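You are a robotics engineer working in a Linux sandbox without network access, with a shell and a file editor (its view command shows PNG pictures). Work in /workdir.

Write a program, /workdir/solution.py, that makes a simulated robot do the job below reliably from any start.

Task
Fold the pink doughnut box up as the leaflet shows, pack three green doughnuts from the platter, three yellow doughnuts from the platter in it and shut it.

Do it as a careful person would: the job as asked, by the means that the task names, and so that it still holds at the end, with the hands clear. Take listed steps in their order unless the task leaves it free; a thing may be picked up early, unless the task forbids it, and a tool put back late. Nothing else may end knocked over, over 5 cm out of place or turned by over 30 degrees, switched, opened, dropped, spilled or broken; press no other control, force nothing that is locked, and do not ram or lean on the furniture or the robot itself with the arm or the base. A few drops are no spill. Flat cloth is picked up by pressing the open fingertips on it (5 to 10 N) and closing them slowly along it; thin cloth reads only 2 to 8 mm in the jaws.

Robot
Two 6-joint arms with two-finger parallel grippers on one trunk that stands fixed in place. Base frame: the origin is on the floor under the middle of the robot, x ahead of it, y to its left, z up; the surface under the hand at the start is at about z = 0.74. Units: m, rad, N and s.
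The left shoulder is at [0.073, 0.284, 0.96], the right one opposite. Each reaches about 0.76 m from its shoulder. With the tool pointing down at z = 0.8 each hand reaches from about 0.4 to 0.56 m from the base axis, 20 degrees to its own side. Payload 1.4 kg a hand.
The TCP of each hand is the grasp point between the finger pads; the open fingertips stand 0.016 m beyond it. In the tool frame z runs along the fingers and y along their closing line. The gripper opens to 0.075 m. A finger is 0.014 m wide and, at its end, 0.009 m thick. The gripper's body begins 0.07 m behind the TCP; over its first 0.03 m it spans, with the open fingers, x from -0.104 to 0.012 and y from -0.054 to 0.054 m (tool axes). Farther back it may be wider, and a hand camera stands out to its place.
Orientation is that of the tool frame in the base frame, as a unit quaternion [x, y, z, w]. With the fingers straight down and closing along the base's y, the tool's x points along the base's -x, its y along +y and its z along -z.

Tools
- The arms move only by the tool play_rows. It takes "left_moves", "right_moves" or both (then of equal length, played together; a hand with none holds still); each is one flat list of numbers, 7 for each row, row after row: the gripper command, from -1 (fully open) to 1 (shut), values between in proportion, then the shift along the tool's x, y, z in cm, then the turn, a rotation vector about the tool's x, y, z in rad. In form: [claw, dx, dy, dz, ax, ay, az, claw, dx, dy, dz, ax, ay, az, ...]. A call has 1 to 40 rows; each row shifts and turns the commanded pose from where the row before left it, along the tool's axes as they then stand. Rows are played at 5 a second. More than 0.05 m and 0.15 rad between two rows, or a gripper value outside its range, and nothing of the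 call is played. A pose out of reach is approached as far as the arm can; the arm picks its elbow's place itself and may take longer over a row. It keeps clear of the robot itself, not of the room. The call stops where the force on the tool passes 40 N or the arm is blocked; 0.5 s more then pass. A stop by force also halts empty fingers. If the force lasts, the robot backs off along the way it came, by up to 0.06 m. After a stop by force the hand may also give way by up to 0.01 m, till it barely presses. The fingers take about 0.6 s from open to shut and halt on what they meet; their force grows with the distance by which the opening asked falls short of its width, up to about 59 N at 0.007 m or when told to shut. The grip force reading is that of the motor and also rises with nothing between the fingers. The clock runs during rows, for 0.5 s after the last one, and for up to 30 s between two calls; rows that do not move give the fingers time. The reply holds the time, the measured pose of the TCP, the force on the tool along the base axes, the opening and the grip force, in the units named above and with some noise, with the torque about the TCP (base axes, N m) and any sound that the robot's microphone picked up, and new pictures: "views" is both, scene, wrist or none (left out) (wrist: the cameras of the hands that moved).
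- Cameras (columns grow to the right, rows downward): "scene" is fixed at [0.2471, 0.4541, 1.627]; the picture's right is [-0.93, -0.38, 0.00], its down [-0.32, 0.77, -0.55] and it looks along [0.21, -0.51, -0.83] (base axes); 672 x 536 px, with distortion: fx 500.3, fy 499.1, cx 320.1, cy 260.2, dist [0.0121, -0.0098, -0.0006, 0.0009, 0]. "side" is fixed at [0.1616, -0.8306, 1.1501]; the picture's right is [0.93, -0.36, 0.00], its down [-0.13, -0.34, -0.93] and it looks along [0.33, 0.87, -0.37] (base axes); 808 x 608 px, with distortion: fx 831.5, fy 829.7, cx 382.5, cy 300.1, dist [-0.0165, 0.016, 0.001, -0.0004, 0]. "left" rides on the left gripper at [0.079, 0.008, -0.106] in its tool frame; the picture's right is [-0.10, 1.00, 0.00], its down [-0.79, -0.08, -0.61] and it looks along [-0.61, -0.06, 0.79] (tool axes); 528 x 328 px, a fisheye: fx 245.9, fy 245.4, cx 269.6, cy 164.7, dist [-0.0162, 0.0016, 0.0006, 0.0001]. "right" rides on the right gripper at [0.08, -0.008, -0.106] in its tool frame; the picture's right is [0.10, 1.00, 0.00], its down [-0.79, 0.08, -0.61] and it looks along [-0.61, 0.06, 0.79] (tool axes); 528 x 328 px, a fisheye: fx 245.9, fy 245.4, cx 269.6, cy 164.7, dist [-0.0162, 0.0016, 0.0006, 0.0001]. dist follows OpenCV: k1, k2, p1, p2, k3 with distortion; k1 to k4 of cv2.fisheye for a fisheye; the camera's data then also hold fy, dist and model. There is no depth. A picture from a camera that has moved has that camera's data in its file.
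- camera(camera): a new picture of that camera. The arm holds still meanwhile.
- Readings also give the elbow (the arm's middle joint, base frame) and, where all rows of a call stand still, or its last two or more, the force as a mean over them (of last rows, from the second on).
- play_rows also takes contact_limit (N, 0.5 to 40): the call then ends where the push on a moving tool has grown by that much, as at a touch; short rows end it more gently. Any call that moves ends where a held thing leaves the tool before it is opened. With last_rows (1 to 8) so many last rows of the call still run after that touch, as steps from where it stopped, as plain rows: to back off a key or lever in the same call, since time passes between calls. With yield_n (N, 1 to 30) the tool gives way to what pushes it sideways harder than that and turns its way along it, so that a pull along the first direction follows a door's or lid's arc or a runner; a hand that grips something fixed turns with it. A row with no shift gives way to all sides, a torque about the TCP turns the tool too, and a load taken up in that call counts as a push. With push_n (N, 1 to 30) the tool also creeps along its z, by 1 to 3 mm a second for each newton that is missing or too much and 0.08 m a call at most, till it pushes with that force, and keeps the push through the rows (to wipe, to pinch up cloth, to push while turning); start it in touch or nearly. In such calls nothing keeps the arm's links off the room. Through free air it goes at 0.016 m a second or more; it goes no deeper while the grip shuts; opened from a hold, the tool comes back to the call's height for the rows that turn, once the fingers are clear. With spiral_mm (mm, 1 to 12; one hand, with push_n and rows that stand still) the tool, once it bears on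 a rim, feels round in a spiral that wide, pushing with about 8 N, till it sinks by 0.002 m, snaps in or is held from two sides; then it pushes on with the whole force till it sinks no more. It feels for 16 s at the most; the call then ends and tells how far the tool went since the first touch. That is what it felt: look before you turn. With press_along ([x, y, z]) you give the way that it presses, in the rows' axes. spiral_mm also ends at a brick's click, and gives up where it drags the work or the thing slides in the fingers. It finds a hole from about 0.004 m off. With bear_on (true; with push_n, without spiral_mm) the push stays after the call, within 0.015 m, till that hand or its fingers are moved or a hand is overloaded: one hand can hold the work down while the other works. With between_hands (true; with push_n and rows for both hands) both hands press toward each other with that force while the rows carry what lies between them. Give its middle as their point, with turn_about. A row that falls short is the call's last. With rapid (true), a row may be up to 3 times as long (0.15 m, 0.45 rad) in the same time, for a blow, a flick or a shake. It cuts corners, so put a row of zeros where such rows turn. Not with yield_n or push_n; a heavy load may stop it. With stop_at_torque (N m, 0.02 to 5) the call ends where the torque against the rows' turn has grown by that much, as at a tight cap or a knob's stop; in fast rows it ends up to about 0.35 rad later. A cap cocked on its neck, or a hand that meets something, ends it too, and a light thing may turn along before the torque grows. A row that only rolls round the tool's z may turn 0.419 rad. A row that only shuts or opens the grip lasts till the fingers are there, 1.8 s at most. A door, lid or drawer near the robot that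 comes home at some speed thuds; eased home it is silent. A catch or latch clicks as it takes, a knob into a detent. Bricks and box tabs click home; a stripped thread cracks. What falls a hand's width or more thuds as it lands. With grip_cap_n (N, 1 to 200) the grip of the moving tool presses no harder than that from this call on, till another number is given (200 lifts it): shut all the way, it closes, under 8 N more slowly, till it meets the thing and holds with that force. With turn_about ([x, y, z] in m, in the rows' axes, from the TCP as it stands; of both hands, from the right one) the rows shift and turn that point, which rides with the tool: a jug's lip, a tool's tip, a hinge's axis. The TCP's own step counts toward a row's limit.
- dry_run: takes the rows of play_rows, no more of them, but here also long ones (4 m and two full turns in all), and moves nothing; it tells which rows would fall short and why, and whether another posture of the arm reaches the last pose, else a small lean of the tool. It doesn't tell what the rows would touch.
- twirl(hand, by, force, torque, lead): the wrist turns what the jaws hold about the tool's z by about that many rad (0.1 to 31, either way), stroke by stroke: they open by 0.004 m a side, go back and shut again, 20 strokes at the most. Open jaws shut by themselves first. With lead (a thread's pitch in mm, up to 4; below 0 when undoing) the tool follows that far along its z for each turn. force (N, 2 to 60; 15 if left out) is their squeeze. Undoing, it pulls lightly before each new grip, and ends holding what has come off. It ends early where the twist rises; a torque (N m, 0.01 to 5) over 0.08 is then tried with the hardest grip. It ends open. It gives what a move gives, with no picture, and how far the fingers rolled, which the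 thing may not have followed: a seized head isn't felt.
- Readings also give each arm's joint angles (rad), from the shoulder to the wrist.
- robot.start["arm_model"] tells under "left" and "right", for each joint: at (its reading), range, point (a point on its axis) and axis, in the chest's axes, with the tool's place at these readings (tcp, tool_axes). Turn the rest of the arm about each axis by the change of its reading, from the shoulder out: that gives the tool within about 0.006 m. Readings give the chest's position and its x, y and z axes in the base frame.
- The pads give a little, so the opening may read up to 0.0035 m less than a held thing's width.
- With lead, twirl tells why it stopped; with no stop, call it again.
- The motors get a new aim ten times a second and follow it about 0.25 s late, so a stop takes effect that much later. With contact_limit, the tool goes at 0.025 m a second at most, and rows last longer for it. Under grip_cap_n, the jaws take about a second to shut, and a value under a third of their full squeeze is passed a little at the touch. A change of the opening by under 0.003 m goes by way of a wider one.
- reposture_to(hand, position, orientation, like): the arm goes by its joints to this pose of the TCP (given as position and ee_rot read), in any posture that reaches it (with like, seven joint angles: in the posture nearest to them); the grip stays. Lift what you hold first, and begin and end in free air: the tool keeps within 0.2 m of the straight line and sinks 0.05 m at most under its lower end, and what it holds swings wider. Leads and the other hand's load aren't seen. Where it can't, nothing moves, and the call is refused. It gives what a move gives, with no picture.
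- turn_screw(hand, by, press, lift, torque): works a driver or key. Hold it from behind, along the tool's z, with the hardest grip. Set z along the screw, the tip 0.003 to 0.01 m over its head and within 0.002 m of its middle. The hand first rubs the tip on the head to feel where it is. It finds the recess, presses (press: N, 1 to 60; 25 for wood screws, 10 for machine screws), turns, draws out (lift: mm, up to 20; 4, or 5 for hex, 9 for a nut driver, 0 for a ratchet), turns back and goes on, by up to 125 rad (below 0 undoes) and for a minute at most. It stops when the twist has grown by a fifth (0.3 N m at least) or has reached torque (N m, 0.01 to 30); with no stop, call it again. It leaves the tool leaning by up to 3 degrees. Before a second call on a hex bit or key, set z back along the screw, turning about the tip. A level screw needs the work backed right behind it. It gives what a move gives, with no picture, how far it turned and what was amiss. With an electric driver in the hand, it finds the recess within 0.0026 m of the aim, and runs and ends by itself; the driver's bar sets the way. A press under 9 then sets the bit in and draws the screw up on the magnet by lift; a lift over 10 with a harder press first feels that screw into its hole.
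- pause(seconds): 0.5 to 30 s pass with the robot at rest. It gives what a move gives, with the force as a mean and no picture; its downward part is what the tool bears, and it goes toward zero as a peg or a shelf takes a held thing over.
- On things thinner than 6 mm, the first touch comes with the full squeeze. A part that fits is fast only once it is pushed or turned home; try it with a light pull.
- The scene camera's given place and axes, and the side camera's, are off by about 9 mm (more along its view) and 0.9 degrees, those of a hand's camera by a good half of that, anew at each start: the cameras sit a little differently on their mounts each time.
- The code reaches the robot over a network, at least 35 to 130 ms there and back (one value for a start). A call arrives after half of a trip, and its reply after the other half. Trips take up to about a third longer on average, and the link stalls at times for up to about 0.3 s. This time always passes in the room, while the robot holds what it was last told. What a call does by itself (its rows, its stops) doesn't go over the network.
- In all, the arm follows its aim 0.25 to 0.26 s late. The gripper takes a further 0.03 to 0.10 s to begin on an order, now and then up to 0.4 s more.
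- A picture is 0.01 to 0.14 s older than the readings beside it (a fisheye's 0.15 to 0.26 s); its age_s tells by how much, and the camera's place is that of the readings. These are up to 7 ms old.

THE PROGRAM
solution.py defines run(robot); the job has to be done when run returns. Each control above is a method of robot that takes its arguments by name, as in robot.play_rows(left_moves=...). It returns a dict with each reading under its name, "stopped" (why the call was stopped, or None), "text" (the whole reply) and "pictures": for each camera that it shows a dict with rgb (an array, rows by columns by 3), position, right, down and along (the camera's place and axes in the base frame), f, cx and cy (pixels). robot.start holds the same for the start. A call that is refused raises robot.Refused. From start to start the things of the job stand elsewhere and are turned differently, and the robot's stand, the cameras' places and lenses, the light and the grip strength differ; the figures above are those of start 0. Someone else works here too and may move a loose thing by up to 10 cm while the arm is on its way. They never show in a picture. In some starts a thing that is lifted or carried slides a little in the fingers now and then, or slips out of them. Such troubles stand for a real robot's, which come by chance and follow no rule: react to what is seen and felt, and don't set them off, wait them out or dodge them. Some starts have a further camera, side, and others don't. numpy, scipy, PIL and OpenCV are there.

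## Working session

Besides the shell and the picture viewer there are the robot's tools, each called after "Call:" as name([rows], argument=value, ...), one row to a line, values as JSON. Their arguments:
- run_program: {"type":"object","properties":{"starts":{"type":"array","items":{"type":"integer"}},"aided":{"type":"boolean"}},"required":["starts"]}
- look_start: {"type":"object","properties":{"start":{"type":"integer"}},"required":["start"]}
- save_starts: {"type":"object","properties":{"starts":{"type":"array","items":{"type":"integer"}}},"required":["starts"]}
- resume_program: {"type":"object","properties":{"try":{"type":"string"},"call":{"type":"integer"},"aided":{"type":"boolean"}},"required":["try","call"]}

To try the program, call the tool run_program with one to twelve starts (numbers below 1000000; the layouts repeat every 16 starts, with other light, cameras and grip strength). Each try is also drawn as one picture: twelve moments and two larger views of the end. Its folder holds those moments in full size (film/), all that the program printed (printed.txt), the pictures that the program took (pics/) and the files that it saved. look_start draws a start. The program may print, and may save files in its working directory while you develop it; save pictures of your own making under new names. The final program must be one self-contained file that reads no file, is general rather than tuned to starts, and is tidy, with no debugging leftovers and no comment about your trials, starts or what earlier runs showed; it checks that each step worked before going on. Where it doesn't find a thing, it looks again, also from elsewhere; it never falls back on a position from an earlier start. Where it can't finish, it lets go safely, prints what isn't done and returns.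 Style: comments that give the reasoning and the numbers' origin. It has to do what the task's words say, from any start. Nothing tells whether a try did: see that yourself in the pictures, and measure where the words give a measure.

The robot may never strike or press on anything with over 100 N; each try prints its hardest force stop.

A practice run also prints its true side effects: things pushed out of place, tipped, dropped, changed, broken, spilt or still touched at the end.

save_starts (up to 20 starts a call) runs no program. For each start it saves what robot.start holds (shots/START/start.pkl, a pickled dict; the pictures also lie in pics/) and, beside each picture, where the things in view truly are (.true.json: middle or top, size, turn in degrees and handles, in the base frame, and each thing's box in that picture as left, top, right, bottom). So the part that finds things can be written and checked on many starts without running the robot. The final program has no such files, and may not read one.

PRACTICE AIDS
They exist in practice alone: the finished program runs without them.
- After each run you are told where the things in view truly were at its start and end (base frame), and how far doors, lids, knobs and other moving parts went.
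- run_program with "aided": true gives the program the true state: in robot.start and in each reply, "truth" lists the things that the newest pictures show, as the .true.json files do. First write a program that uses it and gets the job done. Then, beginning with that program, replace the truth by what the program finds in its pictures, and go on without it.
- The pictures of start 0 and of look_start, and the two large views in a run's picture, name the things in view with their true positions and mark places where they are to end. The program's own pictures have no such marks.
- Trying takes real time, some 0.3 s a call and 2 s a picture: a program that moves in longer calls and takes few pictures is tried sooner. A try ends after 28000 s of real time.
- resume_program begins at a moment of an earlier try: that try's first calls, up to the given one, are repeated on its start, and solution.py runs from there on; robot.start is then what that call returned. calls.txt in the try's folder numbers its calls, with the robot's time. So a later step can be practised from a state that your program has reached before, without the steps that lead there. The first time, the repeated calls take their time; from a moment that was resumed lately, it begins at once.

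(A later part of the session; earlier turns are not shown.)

```bash
cd /workdir; ls; ls src exp dev; wc -l src/* exp/* dev/*.py
```

```text
__pycache__
build.sh
dev
exp
pics
runs
shots
solution.py
src
start0
view
dev:
__pycache__
cal.pkl
calp.pkl
cam.py
dbg.py
f2.txt
fing.py
fit0.py
fit1.py
fit2.py
fit3.py
har.py
lib.py
m.py
mock.py
mock2.py
mont.py
pin.py
t1.py
t2.py
z.py

exp:
cal.py
common.py
e1.py
e2.py
e3.py
e4.py
e5.py

src:
a_geom.py
b_box.py
c_view.py
d_arm.py
e_rig.py
f_fold.py
   76 src/a_geom.py
   98 src/b_box.py
  197 src/c_view.py
  152 src/d_arm.py
  115 src/e_rig.py
   32 src/f_fold.py
    6 exp/cal.py
  179 exp/common.py
   10 exp/e1.py
   38 exp/e2.py
   55 exp/e3.py
    9 exp/e4.py
   12 exp/e5.py
   28 dev/cam.py
   46 dev/dbg.py
   38 dev/fing.py
   88 dev/fit0.py
   27 dev/fit1.py
   24 dev/fit2.py
   37 dev/fit3.py
   86 dev/har.py
   40 dev/lib.py
    4 dev/m.py
   18 dev/mock.py
   22 dev/mock2.py
   18 dev/mont.py
   54 dev/pin.py
   13 dev/t1.py
    8 dev/t2.py
   10 dev/z.py
 1540 total
```

```bash
cd /workdir; cat src/a_geom.py src/b_box.py src/c_view.py
```

```text
import cv2
import numpy as np
from scipy.ndimage import map_coordinates

TABLE = 0.74  # height of the table top, as given; refined when the arms are calibrated
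UP = np.array([0.0, 0.0, 1.0])


class Failed(Exception):
    """A step could not be done; the text says which."""


# ----------------------------------------------------------------------------- geometry

def rot(v):
    return cv2.Rodrigues(np.asarray(v, float))[0]


def rotvec(R):
    return cv2.Rodrigues(np.ascontiguousarray(R))[0].ravel()


def pose(p=(0, 0, 0), R=np.eye(3)):
    T = np.eye(4)
    T[:3, :3], T[:3, 3] = R, p
    return T


def inv(T):
    return pose(-T[:3, :3].T @ T[:3, 3], T[:3, :3].T)


def nudge(x):
    """Pose from a shift and a rotation vector."""
    return pose(x[:3], rot(x[3:6]))


def on_table(x, y, yaw, z=0.0):
    return pose((x, y, z), rot((0, 0, yaw)))


def apply(T, P):
    return np.asarray(P, float) @ T[:3, :3].T + T[:3, 3]


def unit(v):
    return v / (np.linalg.norm(v, axis=-1, keepdims=True) + 1e-12)


def turn_about(point, axis, angle):
    R = rot(np.asarray(axis) * angle)
    return pose(point - R @ point, R)


def blend(A, B, t):
    R = A[:3, :3] @ rot(t * rotvec(A[:3, :3].T @ B[:3, :3]))
    return pose(A[:3, 3] + t * (B[:3, 3] - A[:3, 3]), R)


def hand_down(yaw=0.0, lean=0.0, towards=0.0):
    """Fingers down, turned by yaw, then pointing `lean` off the vertical to the heading `towards` (degrees).
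    At yaw 0 the hand camera looks along +x and the jaws close along y."""
    yaw, lean, towards = np.radians([yaw, lean, towards])
    return rot(lean * np.array([np.sin(towards), -np.cos(towards), 0])) @ rot((0, 0, yaw)) @ np.diag([-1.0, 1, -1])


def placed(p, R, point=(0, 0, 0.015)):
    """Tool pose that puts `point` of the tool (by default the fingertips' middle) at p."""
    return pose(np.asarray(p, float) - R @ np.asarray(point, float), R)


def jacobian(f, x, step=1e-5):
    r = f(x)
    return r, np.array([(f(x + step * e) - r) / step for e in np.eye(len(x))]).T


# ----------------------------------------------------------------------------- the box
# Box frame: origin on the table under the middle of the bottom, y towards the lid, x to the far side.
# All sizes were measured on pictures of the flat blank. The card is 3 mm thick and hinges at half of that.

CARD = 0.003


def mirrored(half):
    return half + [(-x, y) for x, y in half[::-1]]


def panel_table():
    """name: (parent, a point of the hinge, direction from the hinge out along the panel, outline)."""
    table = {
        "bottom": (None, (0, 0), (0, 1), mirrored([(0.109, -0.082), (0.109, 0.081)])),
        "front wall": ("bottom", (0, -0.082), (0, -1), mirrored([(0.108, -0.131), (0.108, -0.082)])),
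        "wall top": ("front wall", (0, -0.131), (0, -1), mirrored([(0.106, -0.138), (0.107, -0.131)])),
        "inner wall": ("wall top", (0, -0.138), (0, -1), mirrored([(0.1032, -0.1832), (0.106, -0.138)])),
        "back wall": ("bottom", (0, 0.081), (0, 1), mirrored([(0.108, 0.081), (0.108, 0.131)])),
        "lid": ("back wall", (0, 0.131), (0, 1), mirrored([(0.104, 0.131), (0.104, 0.283)])),
        "lid flap": ("lid", (0, 0.283), (0, 1), mirrored([(0.1003, 0.283), (0.0879, 0.3255)])),
    }
    ear = [(0.110, 0.079), (0.155, 0.079), (0.155, 0.1178), (0.1455, 0.1364), (0.110, 0.1364)]
    wing = [(0.104, 0.133), (0.1161, 0.1404), (0.127, 0.1515), (0.1367, 0.1657), (0.1453, 0.1833),
            (0.1453, 0.2622), (0.104, 0.2787)]
    side = [(0.109, -0.078), (0.1577, -0.078), (0.1577, 0.078), (0.109, 0.078)]
    for name, sx in (("far", 1), ("near", -1)):
        table[name + " side"] = ("bottom", (sx * 0.109, 0), (sx, 0), [(sx * x, y) for x, y in side[::sx]])
        table[name + " wing"] = ("lid", (sx * 0.104, 0.22), (sx, 0), [(sx * x, y) for x, y in wing[::sx]])
        for end, sy in (("front", -1), ("back", 1)):
            table[f"{name} {end} ear"] = (name + " side", (sx * 0.132, sy * 0.079), (0, sy),
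                                          [(sx * x, sy * y) for x, y in ear[::sx * sy]])
    return table


class Panel:
    def __init__(self, parent, hinge, out, outline):
        self.parent = parent
        self.hinge = np.array([*hinge, CARD / 2])
        self.out = np.array([*out, 0.0])
        self.axis = np.cross(self.out, UP)  # a positive turn about it raises the panel
        self.outline = np.array([(x, y, CARD / 2) for x, y in outline])  # anticlockwise
        self.normals = unit(np.cross(np.roll(self.outline, -1, 0) - self.outline, UP))
        self.length = ((self.outline - self.hinge) @ self.out).max()
        # Points for the edge search, every 6 mm, leaving out the corners.
        points, normals = [], []
        for a, b, n in zip(self.outline, np.roll(self.outline, -1, 0), self.normals):
            size = np.linalg.norm(b - a)
            count = int((size - 0.006) / 0.006)
            for k in range(count):
                points.append(a + (b - a) * (0.003 + (k + 0.5) / count * (size - 0.006)) / size)
                normals.append(n)
        self.points, self.point_normals = np.array(points), np.array(normals)


PANELS = {name: Panel(*entry) for name, entry in panel_table().items()}
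HINGES = [name for name in PANELS if name != "bottom"]


class Box:
    """What is known of the box: its place on the table and each crease's angle (degrees, 0 = flat)."""

    def __init__(self, place, z=TABLE):
        self.place = np.array(place, float)  # x, y, yaw
        self.z = z
        self.angle = dict.fromkeys(HINGES, 0.0)

    def copy(self):
        twin = Box(self.place, self.z)
        twin.angle = dict(self.angle)
        return twin

    @property
    def T(self):
        return on_table(*self.place, self.z)

    def frames(self):
        """For each panel the pose that carries its points from the flat blank to the world."""
        frames = {"bottom": self.T}
        for name in HINGES:
            p = PANELS[name]
            frames[name] = frames[p.parent] @ turn_about(p.hinge, p.axis, np.radians(self.angle[name]))
        return frames


def first_hit(frames, eye, rays):
    """Distance along each ray to the nearest panel (inf if none) and that panel's index."""
    best, which = np.full(len(rays), np.inf), np.full(len(rays), -1)
    for k, (name, p) in enumerate(PANELS.items()):
        back = inv(frames[name])
        o, d = apply(back, eye), rays @ back[:3, :3].T
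        t = (CARD / 2 - o[2]) / np.where(np.abs(d[:, 2]) < 1e-9, 1e-9, d[:, 2])
        inside = ((o + t[:, None] * d) @ p.normals.T - (p.outline * p.normals).sum(1)).max(1) < 0.0005
        hit = inside & (t > 0) & (t < best)
        best[hit], which[hit] = t[hit], k
    return best, which


# ----------------------------------------------------------------------------- pictures

class View:
    """One picture with its lens and the camera's pose T (columns: right, down, along, place)."""

    def __init__(self, picture):
        self.rgb = np.asarray(picture["rgb"])
        self.T = pose(picture["position"], np.array([picture[k] for k in ("right", "down", "along")]).T)
        self.focal = np.array([picture["f"], picture.get("fy", picture["f"])])
        self.centre = np.array([picture["cx"], picture["cy"]])
        self.dist = np.array(picture.get("dist", [0] * 5), float)
        self.fisheye = picture.get("model") == "fisheye"
        smooth = cv2.GaussianBlur(self.rgb.astype(np.float32), (0, 0), 0.7)
        self.light = smooth.mean(2)
        # Red against green tells the card from the grey table whatever the brightness.
        self.pink = (smooth[..., 0] - smooth[..., 1]) / (smooth[..., 0] + smooth[..., 1] + 30)
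        self.smooth = smooth

    def project(self, P, T=None):
        T = self.T if T is None else T
        x, y, z = np.moveaxis((P - T[:3, 3]) @ T[:3, :3], -1, 0)
        k = self.dist
        if self.fisheye:
            r = np.hypot(x, y) + 1e-12
            t = np.arctan2(r, z)
            scale = t * np.polyval([*k[3::-1], 1], t * t) / r
            u, v = x * scale, y * scale
        else:
            a, b = x / np.maximum(z, 1e-3), y / np.maximum(z, 1e-3)
            r2 = np.minimum(a * a + b * b, 1.5)
            scale = 1 + r2 * (k[0] + r2 * (k[1] + r2 * k[4]))
            u = a * scale + 2 * k[2] * a * b + k[3] * (r2 + 2 * a * a)
            v = b * scale + k[2] * (r2 + 2 * b * b) + 2 * k[3] * a * b
        return np.stack([u, v], -1) * self.focal + self.centre

    def rays(self, uv, T=None):
        T = self.T if T is None else T
        p = (np.asarray(uv, float) - self.centre) / self.focal
        r = np.linalg.norm(p, axis=-1, keepdims=True) + 1e-12
        if self.fisheye:
            t = r
            for _ in range(3):
                t = r / np.polyval([*self.dist[3::-1], 1], t * t)
            d = np.concatenate([p / r * np.sin(t), np.cos(t)], -1)
        else:
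            d = np.concatenate([p / (1 + r * r * (self.dist[0] + r * r * self.dist[1])), np.ones_like(r)], -1)
        return unit(d) @ T[:3, :3].T

    @staticmethod
    def sample(image, uv, outside=0.0):
        return map_coordinates(image, [uv[..., 1], uv[..., 0]], order=1, cval=outside)

    def fingertips(self, expected):
        """Pixel of each dark finger's end near where it is expected, or NaN where the ground is too dark."""
        found = np.full((2, 2), np.nan)
        grey = self.rgb.astype(np.float32).mean(2)
        for i, (u, v) in enumerate(expected.astype(int) - 18):
            patch = cv2.resize(grey[v:v + 48, u:u + 36], None, fx=4, fy=4, interpolation=cv2.INTER_CUBIC)
            dark, bright = np.percentile(patch, [3, 60])
            if bright - dark < 35:
                continue
            _, labels, stats, _ = cv2.connectedComponentsWithStats((patch < (dark + bright) / 2).astype(np.uint8))
            rows, cols = np.nonzero(labels == 1 + stats[1:, cv2.CC_STAT_AREA].argmax())
            if rows.min() > 2:
                found[i] = u + (cols[rows < rows.min() + 4].mean() + 0.5) / 4 - 0.5, v + rows.min() / 4 - 0.5
        return found


def card_mask(view):
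    """+1 where the picture shows pink card, -1 where it shows something else, 0 where it is too dark to tell."""
    r, g, b = np.moveaxis(view.smooth, -1, 0)
    lit = view.light > 0.33 * np.percentile(view.light, 80)
    grey = np.median(view.pink[lit & (view.pink < np.percentile(view.pink[lit], 50))])
    # Icing and dough are reddish too, but lack blue.
    card = (view.pink > grey + 0.07) & (b > 0.72 * g)
    return np.where(lit, np.where(card, 1.0, -1.0), 0.0).astype(np.float32)


def find_blank(view, z=TABLE):
    """Place of the flat blank, by sliding its outline over the picture as seen from above, and the match (0..1)."""
    cell, half = 0.005, 72
    xs, ys = np.arange(-0.15, 1.0, cell), np.arange(-0.5, 0.95, cell)
    ground = np.stack([*np.meshgrid(xs, ys, indexing="ij"), np.full((len(xs), len(ys)), z)], -1)
    seen = view.sample(card_mask(view), view.project(ground)).astype(np.float32)
    best = (-1.0, None)
    for yaw in np.radians(np.arange(-180, 180, 4)):
        shape = np.zeros((2 * half + 1,) * 2, np.uint8)
        for p in PANELS.values():
            cv2.fillPoly(shape, [np.round(apply(on_table(0, 0, yaw), p.outline)[:, 1::-1] / cell + half).astype(int)], 1)
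        rim = cv2.dilate(shape, np.ones((9, 9), np.uint8)) - shape
        score = cv2.matchTemplate(seen, shape / np.float32(2 * shape.sum()) - rim / np.float32(2 * rim.sum()), cv2.TM_CCORR)
        i, j = np.unravel_index(score.argmax(), score.shape)
        if score[i, j] > best[0]:
            best = (float(score[i, j]), (xs[i + half], ys[j + half], yaw))
    return best[1], best[0]


class Outline:
    """The stretches of the box's edges that a camera should see against the background, and where it does."""

    def __init__(self, view, T, box, reach):
        frames, eye = box.frames(), T[:3, 3]
        names, local, world, outward = [], [], [], []
        for name, p in PANELS.items():
            # The colour ends at the rim of whichever face is turned to the camera.
            face = np.sign(apply(inv(frames[name]), eye)[2] - CARD / 2)
            points = p.points + UP * face * CARD / 3
            names += [name] * len(points)
            local.append(points)
            world.append(apply(frames[name], points))
            outward.append(p.point_normals @ frames[name][:3, :3].T)
        local, world, outward = map(np.concatenate, (local, world, outward))
        along = np.concatenate([np.cross(frames[n][:3, 2], p.point_normals @ frames[n][:3, :3].T) for n, p in PANELS.items()])
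        uv = view.project(world, T)
        tangent = unit(view.project(world + 0.001 * along, T) - uv)
        normal = np.c_[tangent[:, 1], -tangent[:, 0]]
        normal *= np.sign(((view.project(world + 0.001 * outward, T) - uv) * normal).sum(1))[:, None]
        free = [np.isinf(first_hit(frames, eye, view.rays(uv + k * normal, T))[0]) for k in (-4, 4)]
        size = np.array(view.rgb.shape[1::-1])
        keep = ~free[0] & free[1] & (uv > 4).all(1) & (uv < size - 5).all(1)
        uv, normal = uv[keep], normal[keep]

        steps = np.arange(-reach - 3, reach + 3.01, 0.5)
        line = uv[:, None] + normal[:, None] * steps[None, :, None]
        pink, light = view.sample(view.pink, line, np.nan), view.sample(view.light, line)
        drop = np.nan_to_num(pink[:, :-6] - pink[:, 6:])
        dark = 0.33 * np.percentile(view.light, 80)  # fingers and arms
        drop[np.minimum(light[:, :-6], light[:, 6:]) < dark] = 0
        k, i = np.clip(drop.argmax(1), 1, drop.shape[1] - 2), np.arange(len(uv))
        a, b, c = drop[i, k - 1], drop[i, k], drop[i, k + 1]
        offset = steps[k + 3] + 0.5 * np.clip(0.5 * (a - c) / np.minimum(a - 2 * b + c, -1e-6), -1, 1)
        found = (b > 0.04) & (light[i, np.minimum(k + 9, len(steps) - 1)] > dark)
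        self.expected = int((light[:, len(steps) // 2 - 6:len(steps) // 2 + 7].min(1) > dark).sum())
        self.view, self.normal = view, normal[found]
        self.uv = (uv + normal * offset[:, None])[found]
        self.local, self.names = local[keep][found], np.array(names)[keep][found]
        self.groups = {name: self.names == name for name in set(self.names)}

    def misfit(self, T, frames):
        """Pixels by which each stretch of the model lies off the edge found."""
        world = np.empty_like(self.local)
        for name, members in self.groups.items():
            world[members] = apply(frames[name], self.local[members])
        return ((self.view.project(world, T) - self.uv) * self.normal).sum(1)


def locate_camera(view, box, reaches):
    """Camera pose that lays the box's outline on the picture, its covariance, and the share of the outline met."""
    T, frames = view.T, box.frames()
    for reach in reaches:
        outline = Outline(view, T, box, reach)
        if len(outline.uv) < 25:
            return T, None, 0.0
        for _ in range(3):
            r, J = jacobian(lambda x: outline.misfit(T @ nudge(x), frames), np.zeros(6))
            w = 1 / (1 + (r / (0.15 * reach)) ** 2)
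            normal = J.T @ (J * w[:, None])
            T = T @ nudge(-np.linalg.solve(normal + np.diag([1e4] * 3 + [1e3] * 3) * reach / 3, J.T @ (w * r)))
    # Neighbouring edge points err together, hence a whole pixel of doubt for each.
    return T, np.linalg.inv(normal + 1e-3 * np.eye(6)), (np.abs(r) < 1).sum() / max(outline.expected, 1)


def track(views, box, free, reaches=(14, 8, 5, 3)):
    """Fit the box's place and the creases in `free` (name: doubt in degrees) to the views.
    Returns the new box, the share of its outline that was met, and the doubt left in each free angle."""
    names, count = list(free), len(views)
    # A calibrated hand camera is good to about a millimetre and 0.2 degrees.
    spread = np.r_[0.02, 0.02, 0.1, [free[n] for n in names], ([0.001] * 3 + [0.003] * 3) * count]
    x = np.zeros(len(spread))

    def state(x):
        change, trial = x * spread, box.copy()
        trial.place = box.place + change[:3]
        for name, d in zip(names, change[3:]):
            trial.angle[name] += d
        return trial, [v.T @ nudge(d) for v, d in zip(views, change[3 + len(names):].reshape(-1, 6))]

    def misfit(x):
        trial, cameras = state(x)
        frames = trial.frames()
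        return np.concatenate([o.misfit(T, frames) for o, T in zip(outlines, cameras)])

    for reach in reaches:
        trial, cameras = state(x)
        outlines = [Outline(v, T, trial, reach) for v, T in zip(views, cameras)]
        if sum(len(o.uv) for o in outlines) < 20:
            return box, 0.0, dict(free)
        for _ in range(2):
            r, J = jacobian(misfit, x, 1e-3)
            w = 1 / (1 + (r / (0.2 * reach)) ** 2) / (0.4 * reach) ** 2
            normal = J.T @ (J * w[:, None]) + np.eye(len(x))
            x = x - np.linalg.solve(normal, J.T @ (w * r) + x)
    doubt = np.sqrt(np.diag(np.linalg.inv(normal))) * spread
    share = (np.abs(misfit(x)) < 1.2).sum() / max(sum(o.expected for o in outlines), 1)
    return state(x)[0], share, dict(zip(names, doubt[3:]))
```

```bash
cd /workdir; cat src/d_arm.py src/e_rig.py src/f_fold.py
```

```text
# ----------------------------------------------------------------------------- the arms

JOINTS = [0, 1, 3, 4, 5, 6]  # the third reading is a dummy
# N m per rad of lag, and the lag (rad) that dry friction leaves, both measured by pressing on the table.
STIFFNESS = np.array([80.0, 80, 80, 10, 10, 10])
FRICTION = np.array([0.004, 0.013, 0.011, 0.008, 0.007, 0.006])
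OPEN = 0.075
# What calibration may find, as typical value and spread: 6 zero offsets of the joints (rad),
# their give under load (rad per N m), and shift and turn of the camera on its mount.
TYPICAL = np.r_[np.zeros(6), 0, 0.0015, 0.0005, 0.005, 0.005, 0, np.zeros(6)]
SPREAD = np.r_[[0.04] * 6, 1e-5, 0.0006, 0.0006, 0.003, 0.003, 1e-5, [0.004] * 3, [0.006] * 3]


class Step:
    """A pose for the tool, with the opening to ask for and a force (N) to exert at a point, in the world's axes."""

    def __init__(self, T, width=None, force=(0, 0, 0), point=None):
        self.T, self.width = T, width
        force = np.asarray(force, float)
        lever = np.zeros(3) if point is None else point - T[:3, 3]
        self.wrench = np.r_[force, np.cross(lever, force)]


class Arm:
    def __init__(self, hand, start):
        self.hand = hand
        model, chest = start["arm_model"][hand], np.array(start["chest position"])
        self.zero, self.range = np.array(model["at"])[JOINTS], np.array(model["range"])[JOINTS]
        self.points, self.axes = np.array(model["point"])[JOINTS] + chest, unit(np.array(model["axis"])[JOINTS])
        U, _, V = np.linalg.svd(np.array(model["tool_axes"]).T)
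        self.home = pose(np.array(model["tcp"]) + chest, U @ V)
        self.mount = inv(self.home) @ View(start["pictures"][hand]).T
        self.fitted = TYPICAL.copy()
        self.asked = OPEN
        self.read(start)
        self.restart()

    def read(self, reply):
        self.q = np.array(reply[self.hand + "_joint angles"])[JOINTS]
        self.width, self.squeeze = reply[self.hand + "_grip_width"], reply[self.hand + "_grasp_force"]

    def restart(self):
        """After a stop the robot commands the pose that the arm has."""
        self.aim, self.command = self.q.copy(), self.q.copy()
        self.lead, self.wrench = np.zeros(6), np.zeros(6)

    def chain(self, q):
        """Tool pose, and a point and the axis of each joint, as the motors reckon them."""
        T, points, axes = np.eye(4), np.empty((6, 3)), np.empty((6, 3))
        for i in range(6):
            points[i], axes[i] = T[:3, :3] @ self.points[i] + T[:3, 3], T[:3, :3] @ self.axes[i]
            T = T @ turn_about(self.points[i], self.axes[i], q[i] - self.zero[i])
        return T @ self.home, points, axes

    def torques(self, q, wrench):
        T, points, axes = self.chain(q)
        return np.cross(axes, T[:3, 3] - points) @ wrench[:3] + axes @ wrench[3:]

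    def weight(self, q):
        """Gravity's torque on the joints, from rough masses of the links (kg)."""
        T, P, A = self.chain(q)
        centres = np.array([(P[1] + P[2]) / 2, (P[2] + P[3]) / 2, (P[3] + P[4]) / 2, P[5], P[5] + 0.05 * T[:3, 2]])
        masses = np.triu(np.ones((6, 5)), -1) * [1.2, 1.0, 0.45, 0.4, 0.7]
        moments = masses @ centres - masses.sum(1)[:, None] * P
        return -9.81 * (moments[:, 1] * A[:, 0] - moments[:, 0] * A[:, 1])

    def error(self, q, wrench=np.zeros(6), fitted=None):
        """What the joints' true angles differ by from their readings."""
        fitted = self.fitted if fitted is None else fitted
        return fitted[:6] + fitted[6:12] * (self.weight(q) - self.torques(q, wrench))

    def pose(self, q=None):
        """Where the tool truly is now, or would be at the readings q."""
        q = self.q if q is None else q
        return self.chain(q + self.error(q, self.wrench))[0]

    def camera(self, q):
        return self.pose(q) @ self.mount @ nudge(self.fitted[12:])

    def solve(self, T, q=None, wrench=np.zeros(6)):
        """Readings at which the tool truly has the pose T, and the miss (m) left by the joints' limits."""
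        q = self.guess(T) if q is None else q
        low, high = self.range[:, 0] + 0.02, self.range[:, 1] - 0.02
        for i in range(25):
            if i < 3 or i % 4 == 0:
                error = self.error(q, wrench)
            now, points, axes = self.chain(q + error)
            miss = np.r_[T[:3, 3] - now[:3, 3], 0.2 * rotvec(T[:3, :3] @ now[:3, :3].T)]
            if np.linalg.norm(miss) < 5e-5:
                break
            J = np.r_[np.cross(axes, now[:3, 3] - points).T, 0.2 * axes.T]
            change = np.linalg.solve(J.T @ J + 1e-4 * np.eye(6), J.T @ miss)
            J[:, ((q <= low) & (change < 0)) | ((q >= high) & (change > 0))] = 0
            change = np.linalg.solve(J.T @ J + 1e-4 * np.eye(6), J.T @ miss)
            q = np.clip(q + change * min(1, 0.4 / (np.abs(change).max() + 1e-9)), low, high)
        return q, np.linalg.norm(miss)

    def guess(self, T):
        """An elbow-up posture that faces the pose, to start the solver from."""
        heading = np.arctan2(*(T[:3, 3] - 0.15 * T[:3, 2] - self.points[0])[1::-1])
        q = np.array([-heading, 0.7, 1.2, 1.1, np.pi / 2, 0.0])
        level = self.chain(q)[0]
        q[5] = np.clip(np.arctan2(level[:3, 1] @ T[:3, 0], level[:3, 0] @ T[:3, 0]) * (self.axes[5] @ self.home[:3, 2]),
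                       *self.range[5])
        return q

    def row(self, q, wrench):
        """The row that leads the joints to q. They are springs with friction, so the command runs ahead."""
        self.lead = np.clip(self.lead + 3 * (q - self.aim), -FRICTION, FRICTION)
        command = q + self.lead + self.torques(q, wrench) / STIFFNESS
        command = np.clip(command, self.range[:, 0] + 0.004, self.range[:, 1] - 0.004)
        rows, before = [], self.chain(self.command)[0]
        after = self.chain(command)[0]
        change = inv(before) @ after
        count = int(max(np.linalg.norm(change[:3, 3]) / 0.049, np.linalg.norm(rotvec(change[:3, :3])) / 0.148)) + 1
        for k in range(count):
            change = inv(blend(before, after, k / count)) @ blend(before, after, (k + 1) / count)
            rows.append([1 - 2 * self.asked / OPEN, *(100 * change[:3, 3]), *rotvec(change[:3, :3])])
        self.aim, self.command, self.wrench = q, command, wrench
        return rows

    def rows_to(self, q):
        """Rows for a move through free air, straight in the joints, so that none meets its limit."""
        begin, A, B = self.aim, self.chain(self.aim)[0], self.chain(q)[0]
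        count = int(max(np.linalg.norm(A[:3, 3] - B[:3, 3]) / 0.035, np.linalg.norm(rotvec(A[:3, :3].T @ B[:3, :3])) / 0.12,
                        np.abs(q - begin).max() / 0.14)) + 1
        return [r for k in range(count) for r in self.row(begin + (q - begin) * (k + 1) / count, np.zeros(6))]

    def rows_along(self, steps, pace):
        """Rows through the steps in straight lines, `pace` metres a row."""
        rows, A = [], self.pose(self.aim)
        for step in steps:
            before = self.wrench
            count = int(max(np.linalg.norm(step.T[:3, 3] - A[:3, 3]) / pace, np.linalg.norm(step.wrench - before) / 5,
                            np.linalg.norm(rotvec(A[:3, :3].T @ step.T[:3, :3])) / 0.12)) + 1
            # The opening changes in one go, since a change under 3 mm would loosen the jaws on the way.
            if step.width is not None:
                self.asked = float(np.clip(step.width, 0, OPEN))
            for k in range(1, count + 1):
                wrench = before + (step.wrench - before) * k / count
                rows += self.row(self.solve(blend(A, step.T, k / count), self.aim, wrench)[0], wrench)
            A = step.T
        return rows

    def force(self):
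        """Force on the fingertips, reckoned from how far the joints lag behind their command."""
        T, points, axes = self.chain(self.q)
        doubt = np.array([0.5, 1.2, 1.2, 0.08, 0.08, 0.07])  # N m of friction
        J = np.cross(axes, apply(T, (0, 0, 0.015)) - points)
        return np.linalg.lstsq(J / doubt[:, None], (self.q - self.command) * STIFFNESS / doubt, rcond=None)[0]


# ----------------------------------------------------------------------------- the robot as a whole

class Rig:
    """Both arms with their cameras, and what is known of the box."""

    def __init__(self, robot):
        self.robot, self.reply = robot, robot.start
        self.left, self.right = Arm("left", robot.start), Arm("right", robot.start)
        self.box = None

    def send(self, rows, rest=1, picture=False, **options):
        """Play rows (per arm), then stand still for `rest` rows. True if all of them were played."""
        count = max(len(r) for r in rows.values()) + rest
        for arm, own in rows.items():
            own += [[1 - 2 * arm.asked / OPEN] + [0] * 6] * (count - len(own))
        for first in range(0, count, 40):
            moves = {arm.hand + "_moves": [float(x) for row in own[first:first + 40] for x in row] for arm, own in rows.items()}
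            self.reply = self.robot.play_rows(**moves, views="wrist" if picture and first + 40 >= count else "none", **options)
            self.left.read(self.reply)
            self.right.read(self.reply)
            if self.reply["stopped"] or "as far as the arm can" in self.reply["text"]:
                for arm in rows:
                    arm.restart()
                return False
        return True

    def move(self, arm, steps, pace=0.02, **options):
        return self.send({arm: arm.rows_along(steps, pace)}, **options)

    def swing(self, arm, *postures, **options):
        return self.send({arm: [row for q in postures for row in arm.rows_to(q)]}, **options)

    def view(self, arm):
        """A hand camera's picture, with the camera where calibration puts it."""
        pictures = self.reply.get("pictures") or {}
        if arm.hand not in pictures:
            pictures = self.robot.camera(camera=arm.hand)["pictures"]
        view = View(pictures[arm.hand])
        view.T, view.arm, view.q, view.width = arm.camera(arm.q), arm, arm.q.copy(), arm.width
        return view

    # ---- calibration

    def calibrate(self):
        """Find the blank and use it as a target: its outline tells where a hand camera truly is."""
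        left, right = self.left, self.right
        self.park = {left: left.solve(placed((0.27, 0.30, 0.94), hand_down(0)))[0],
                     right: right.solve(placed((0.27, -0.32, 0.94), hand_down(0)))[0]}
        self.send({arm: arm.rows_to(q) for arm, q in self.park.items()})
        self.sightings = []
        for y in (0.2, 0.35, 0.05):
            self.swing(left, left.solve(placed((0.27, y, 0.95), hand_down(0)))[0], rest=2, picture=True)
            view = self.view(left)
            place, match = find_blank(view)
            if match > 0.4:
                self.box = Box(place)
                if self.sight(view, (30, 20, 12, 8, 5, 3, 3)):
                    break
        else:
            raise Failed("the flat box was not found")
        # Heading of the camera, distance and height of the fingertips from the spot looked at, lean and its heading.
        for arm, plan in ((left, ((60, 0.10, 0.15, 20, 120), (100, 0.12, 0.10, 0, 0), (10, 0.05, 0.08, 30, 0),
                                  (-50, 0.10, 0.14, 25, -120), (-85, 0.14, 0.10, 0, 0), (-20, -0.03, 0.12, 10, 30))),
                          (right, ((70, 0.27, 0.17, 5, 40), (110, 0.20, 0.10, 30, 130), (50, 0.20, 0.12, 30, 10),
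                                   (90, 0.16, 0.08, 10, 50)))):
            for heading, distance, height, lean, towards in plan:
                spot = apply(self.box.T, (0, 0.06 if arm is left else 0, height))
                p = spot - distance * np.array([np.cos(np.radians(heading)), np.sin(np.radians(heading)), 0])
                offset = p[:2] - arm.points[0, :2]
                p[:2] = arm.points[0, :2] + unit(offset) * np.clip(np.linalg.norm(offset), 0.24, 0.46)
                p[0] = np.clip(p[0], 0.27, self.box.place[0] + 0.06)
                self.swing(arm, arm.solve(placed(p, hand_down(heading, lean, towards)))[0], rest=2, picture=True)
                self.sight(self.view(arm), (30, 20, 12, 8, 5, 3, 3))
            self.swing(arm, self.park[arm])

    def sight(self, view, reaches):
        """Add a picture of the flat blank to the calibration and fit that anew."""
        T, doubt, share = locate_camera(view, self.box, reaches)
        if share < 0.6:
            place, match = find_blank(view, self.box.z)
            trial = Box(place, self.box.z)
            T, doubt, share = locate_camera(view, trial, reaches)
            T = self.box.T @ inv(trial.T) @ T
        if share < 0.6:
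            return False
        arm = view.arm
        tips = np.array([(0.0059, side * (view.width / 2 + 0.0016), 0.0149) for side in (-1, 1)])  # their visible ends
        seen = view.fingertips(view.project(tips, arm.mount))
        # The arm model itself is good to about a millimetre and 0.2 degrees.
        weight = np.linalg.cholesky(np.linalg.inv(doubt + np.diag([0.0007] * 3 + [0.003] * 3) ** 2)).T
        self.sightings.append((view, inv(self.box.T) @ T, weight, arm.weight(view.q), tips, seen))
        arms = (self.left, self.right)

        def misfit(x):
            fitted = {a: TYPICAL + SPREAD * x[4 + 18 * k:22 + 18 * k] for k, a in enumerate(arms)}
            blank, out = on_table(*x[:3], TABLE + 0.003 * x[3]), [x[3:]]
            for v, measured, w, load, ends, pixels in self.sightings:
                f = fitted[v.arm]
                mount = v.arm.mount @ nudge(f[12:])
                off = inv(blank @ measured) @ v.arm.chain(v.q + f[:6] + f[6:12] * load)[0] @ mount
                out += [w @ np.r_[off[:3, 3], rotvec(off[:3, :3])], np.nan_to_num(v.project(ends, mount) - pixels).ravel() / 0.7]
            return np.concatenate(out)

        x = np.r_[self.box.place, (self.box.z - TABLE) / 0.003, np.concatenate([(a.fitted - TYPICAL) / SPREAD for a in arms])]
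        for softness in (100, 10, 3, 2):
            r, J = jacobian(misfit, x)
            w = 1 / (1 + (r / softness) ** 2)
            x = x - np.linalg.solve(J.T @ (J * w[:, None]), J.T @ (w * r))
        self.box.place, self.box.z = x[:3], TABLE + 0.003 * x[3]
        for k, a in enumerate(arms):
            a.fitted = TYPICAL + SPREAD * x[4 + 18 * k:22 + 18 * k]
        self.residual = misfit(x)[37:].reshape(-1, 10)
        return True


# ----------------------------------------------------------------------------- folding a flap that lies on the table

class Crease:
    """A hinge as seen along its axis, at one spot: `out` points along the unfolded panel, `up` to where it folds."""

    def __init__(self, box, name, along=0.0, side=1):
        panel = PANELS[name]
        frame = box.frames()[panel.parent]
        self.name, self.length, self.side = name, panel.length, side
        self.origin = apply(frame, panel.hinge + along * panel.axis)
        self.out, self.up, self.axis = (frame[:3, :3] @ v for v in (panel.out, UP, panel.axis))

    def point(self, out, up):
        return self.origin + out * self.out + up * self.up

    def turned(self, angle, along, off=0.0):
        """The point of the panel, folded by `angle`, that lies `along` from the hinge and `off` over its middle."""
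        c, s = np.cos(np.radians(angle)), np.sin(np.radians(angle))
        return self.point(along * c - off * s, along * s + off * c)

    def hand(self, roll):
        """Jaws across the hinge; a positive roll raises the outer finger. `side` tells which finger that is."""
        y = self.side * self.out
        return rot(np.radians(roll) * self.axis) @ np.array([np.cross(y, -self.up), y, -self.up]).T

    def by_inner(self, p, roll, width):
        return placed(p, self.hand(roll), (0, -self.side * width / 2, 0.015))

    def by_outer(self, p, roll, width, depth=0.0):
        return placed(p, self.hand(roll), (0, self.side * width / 2, 0.015 - depth))
```

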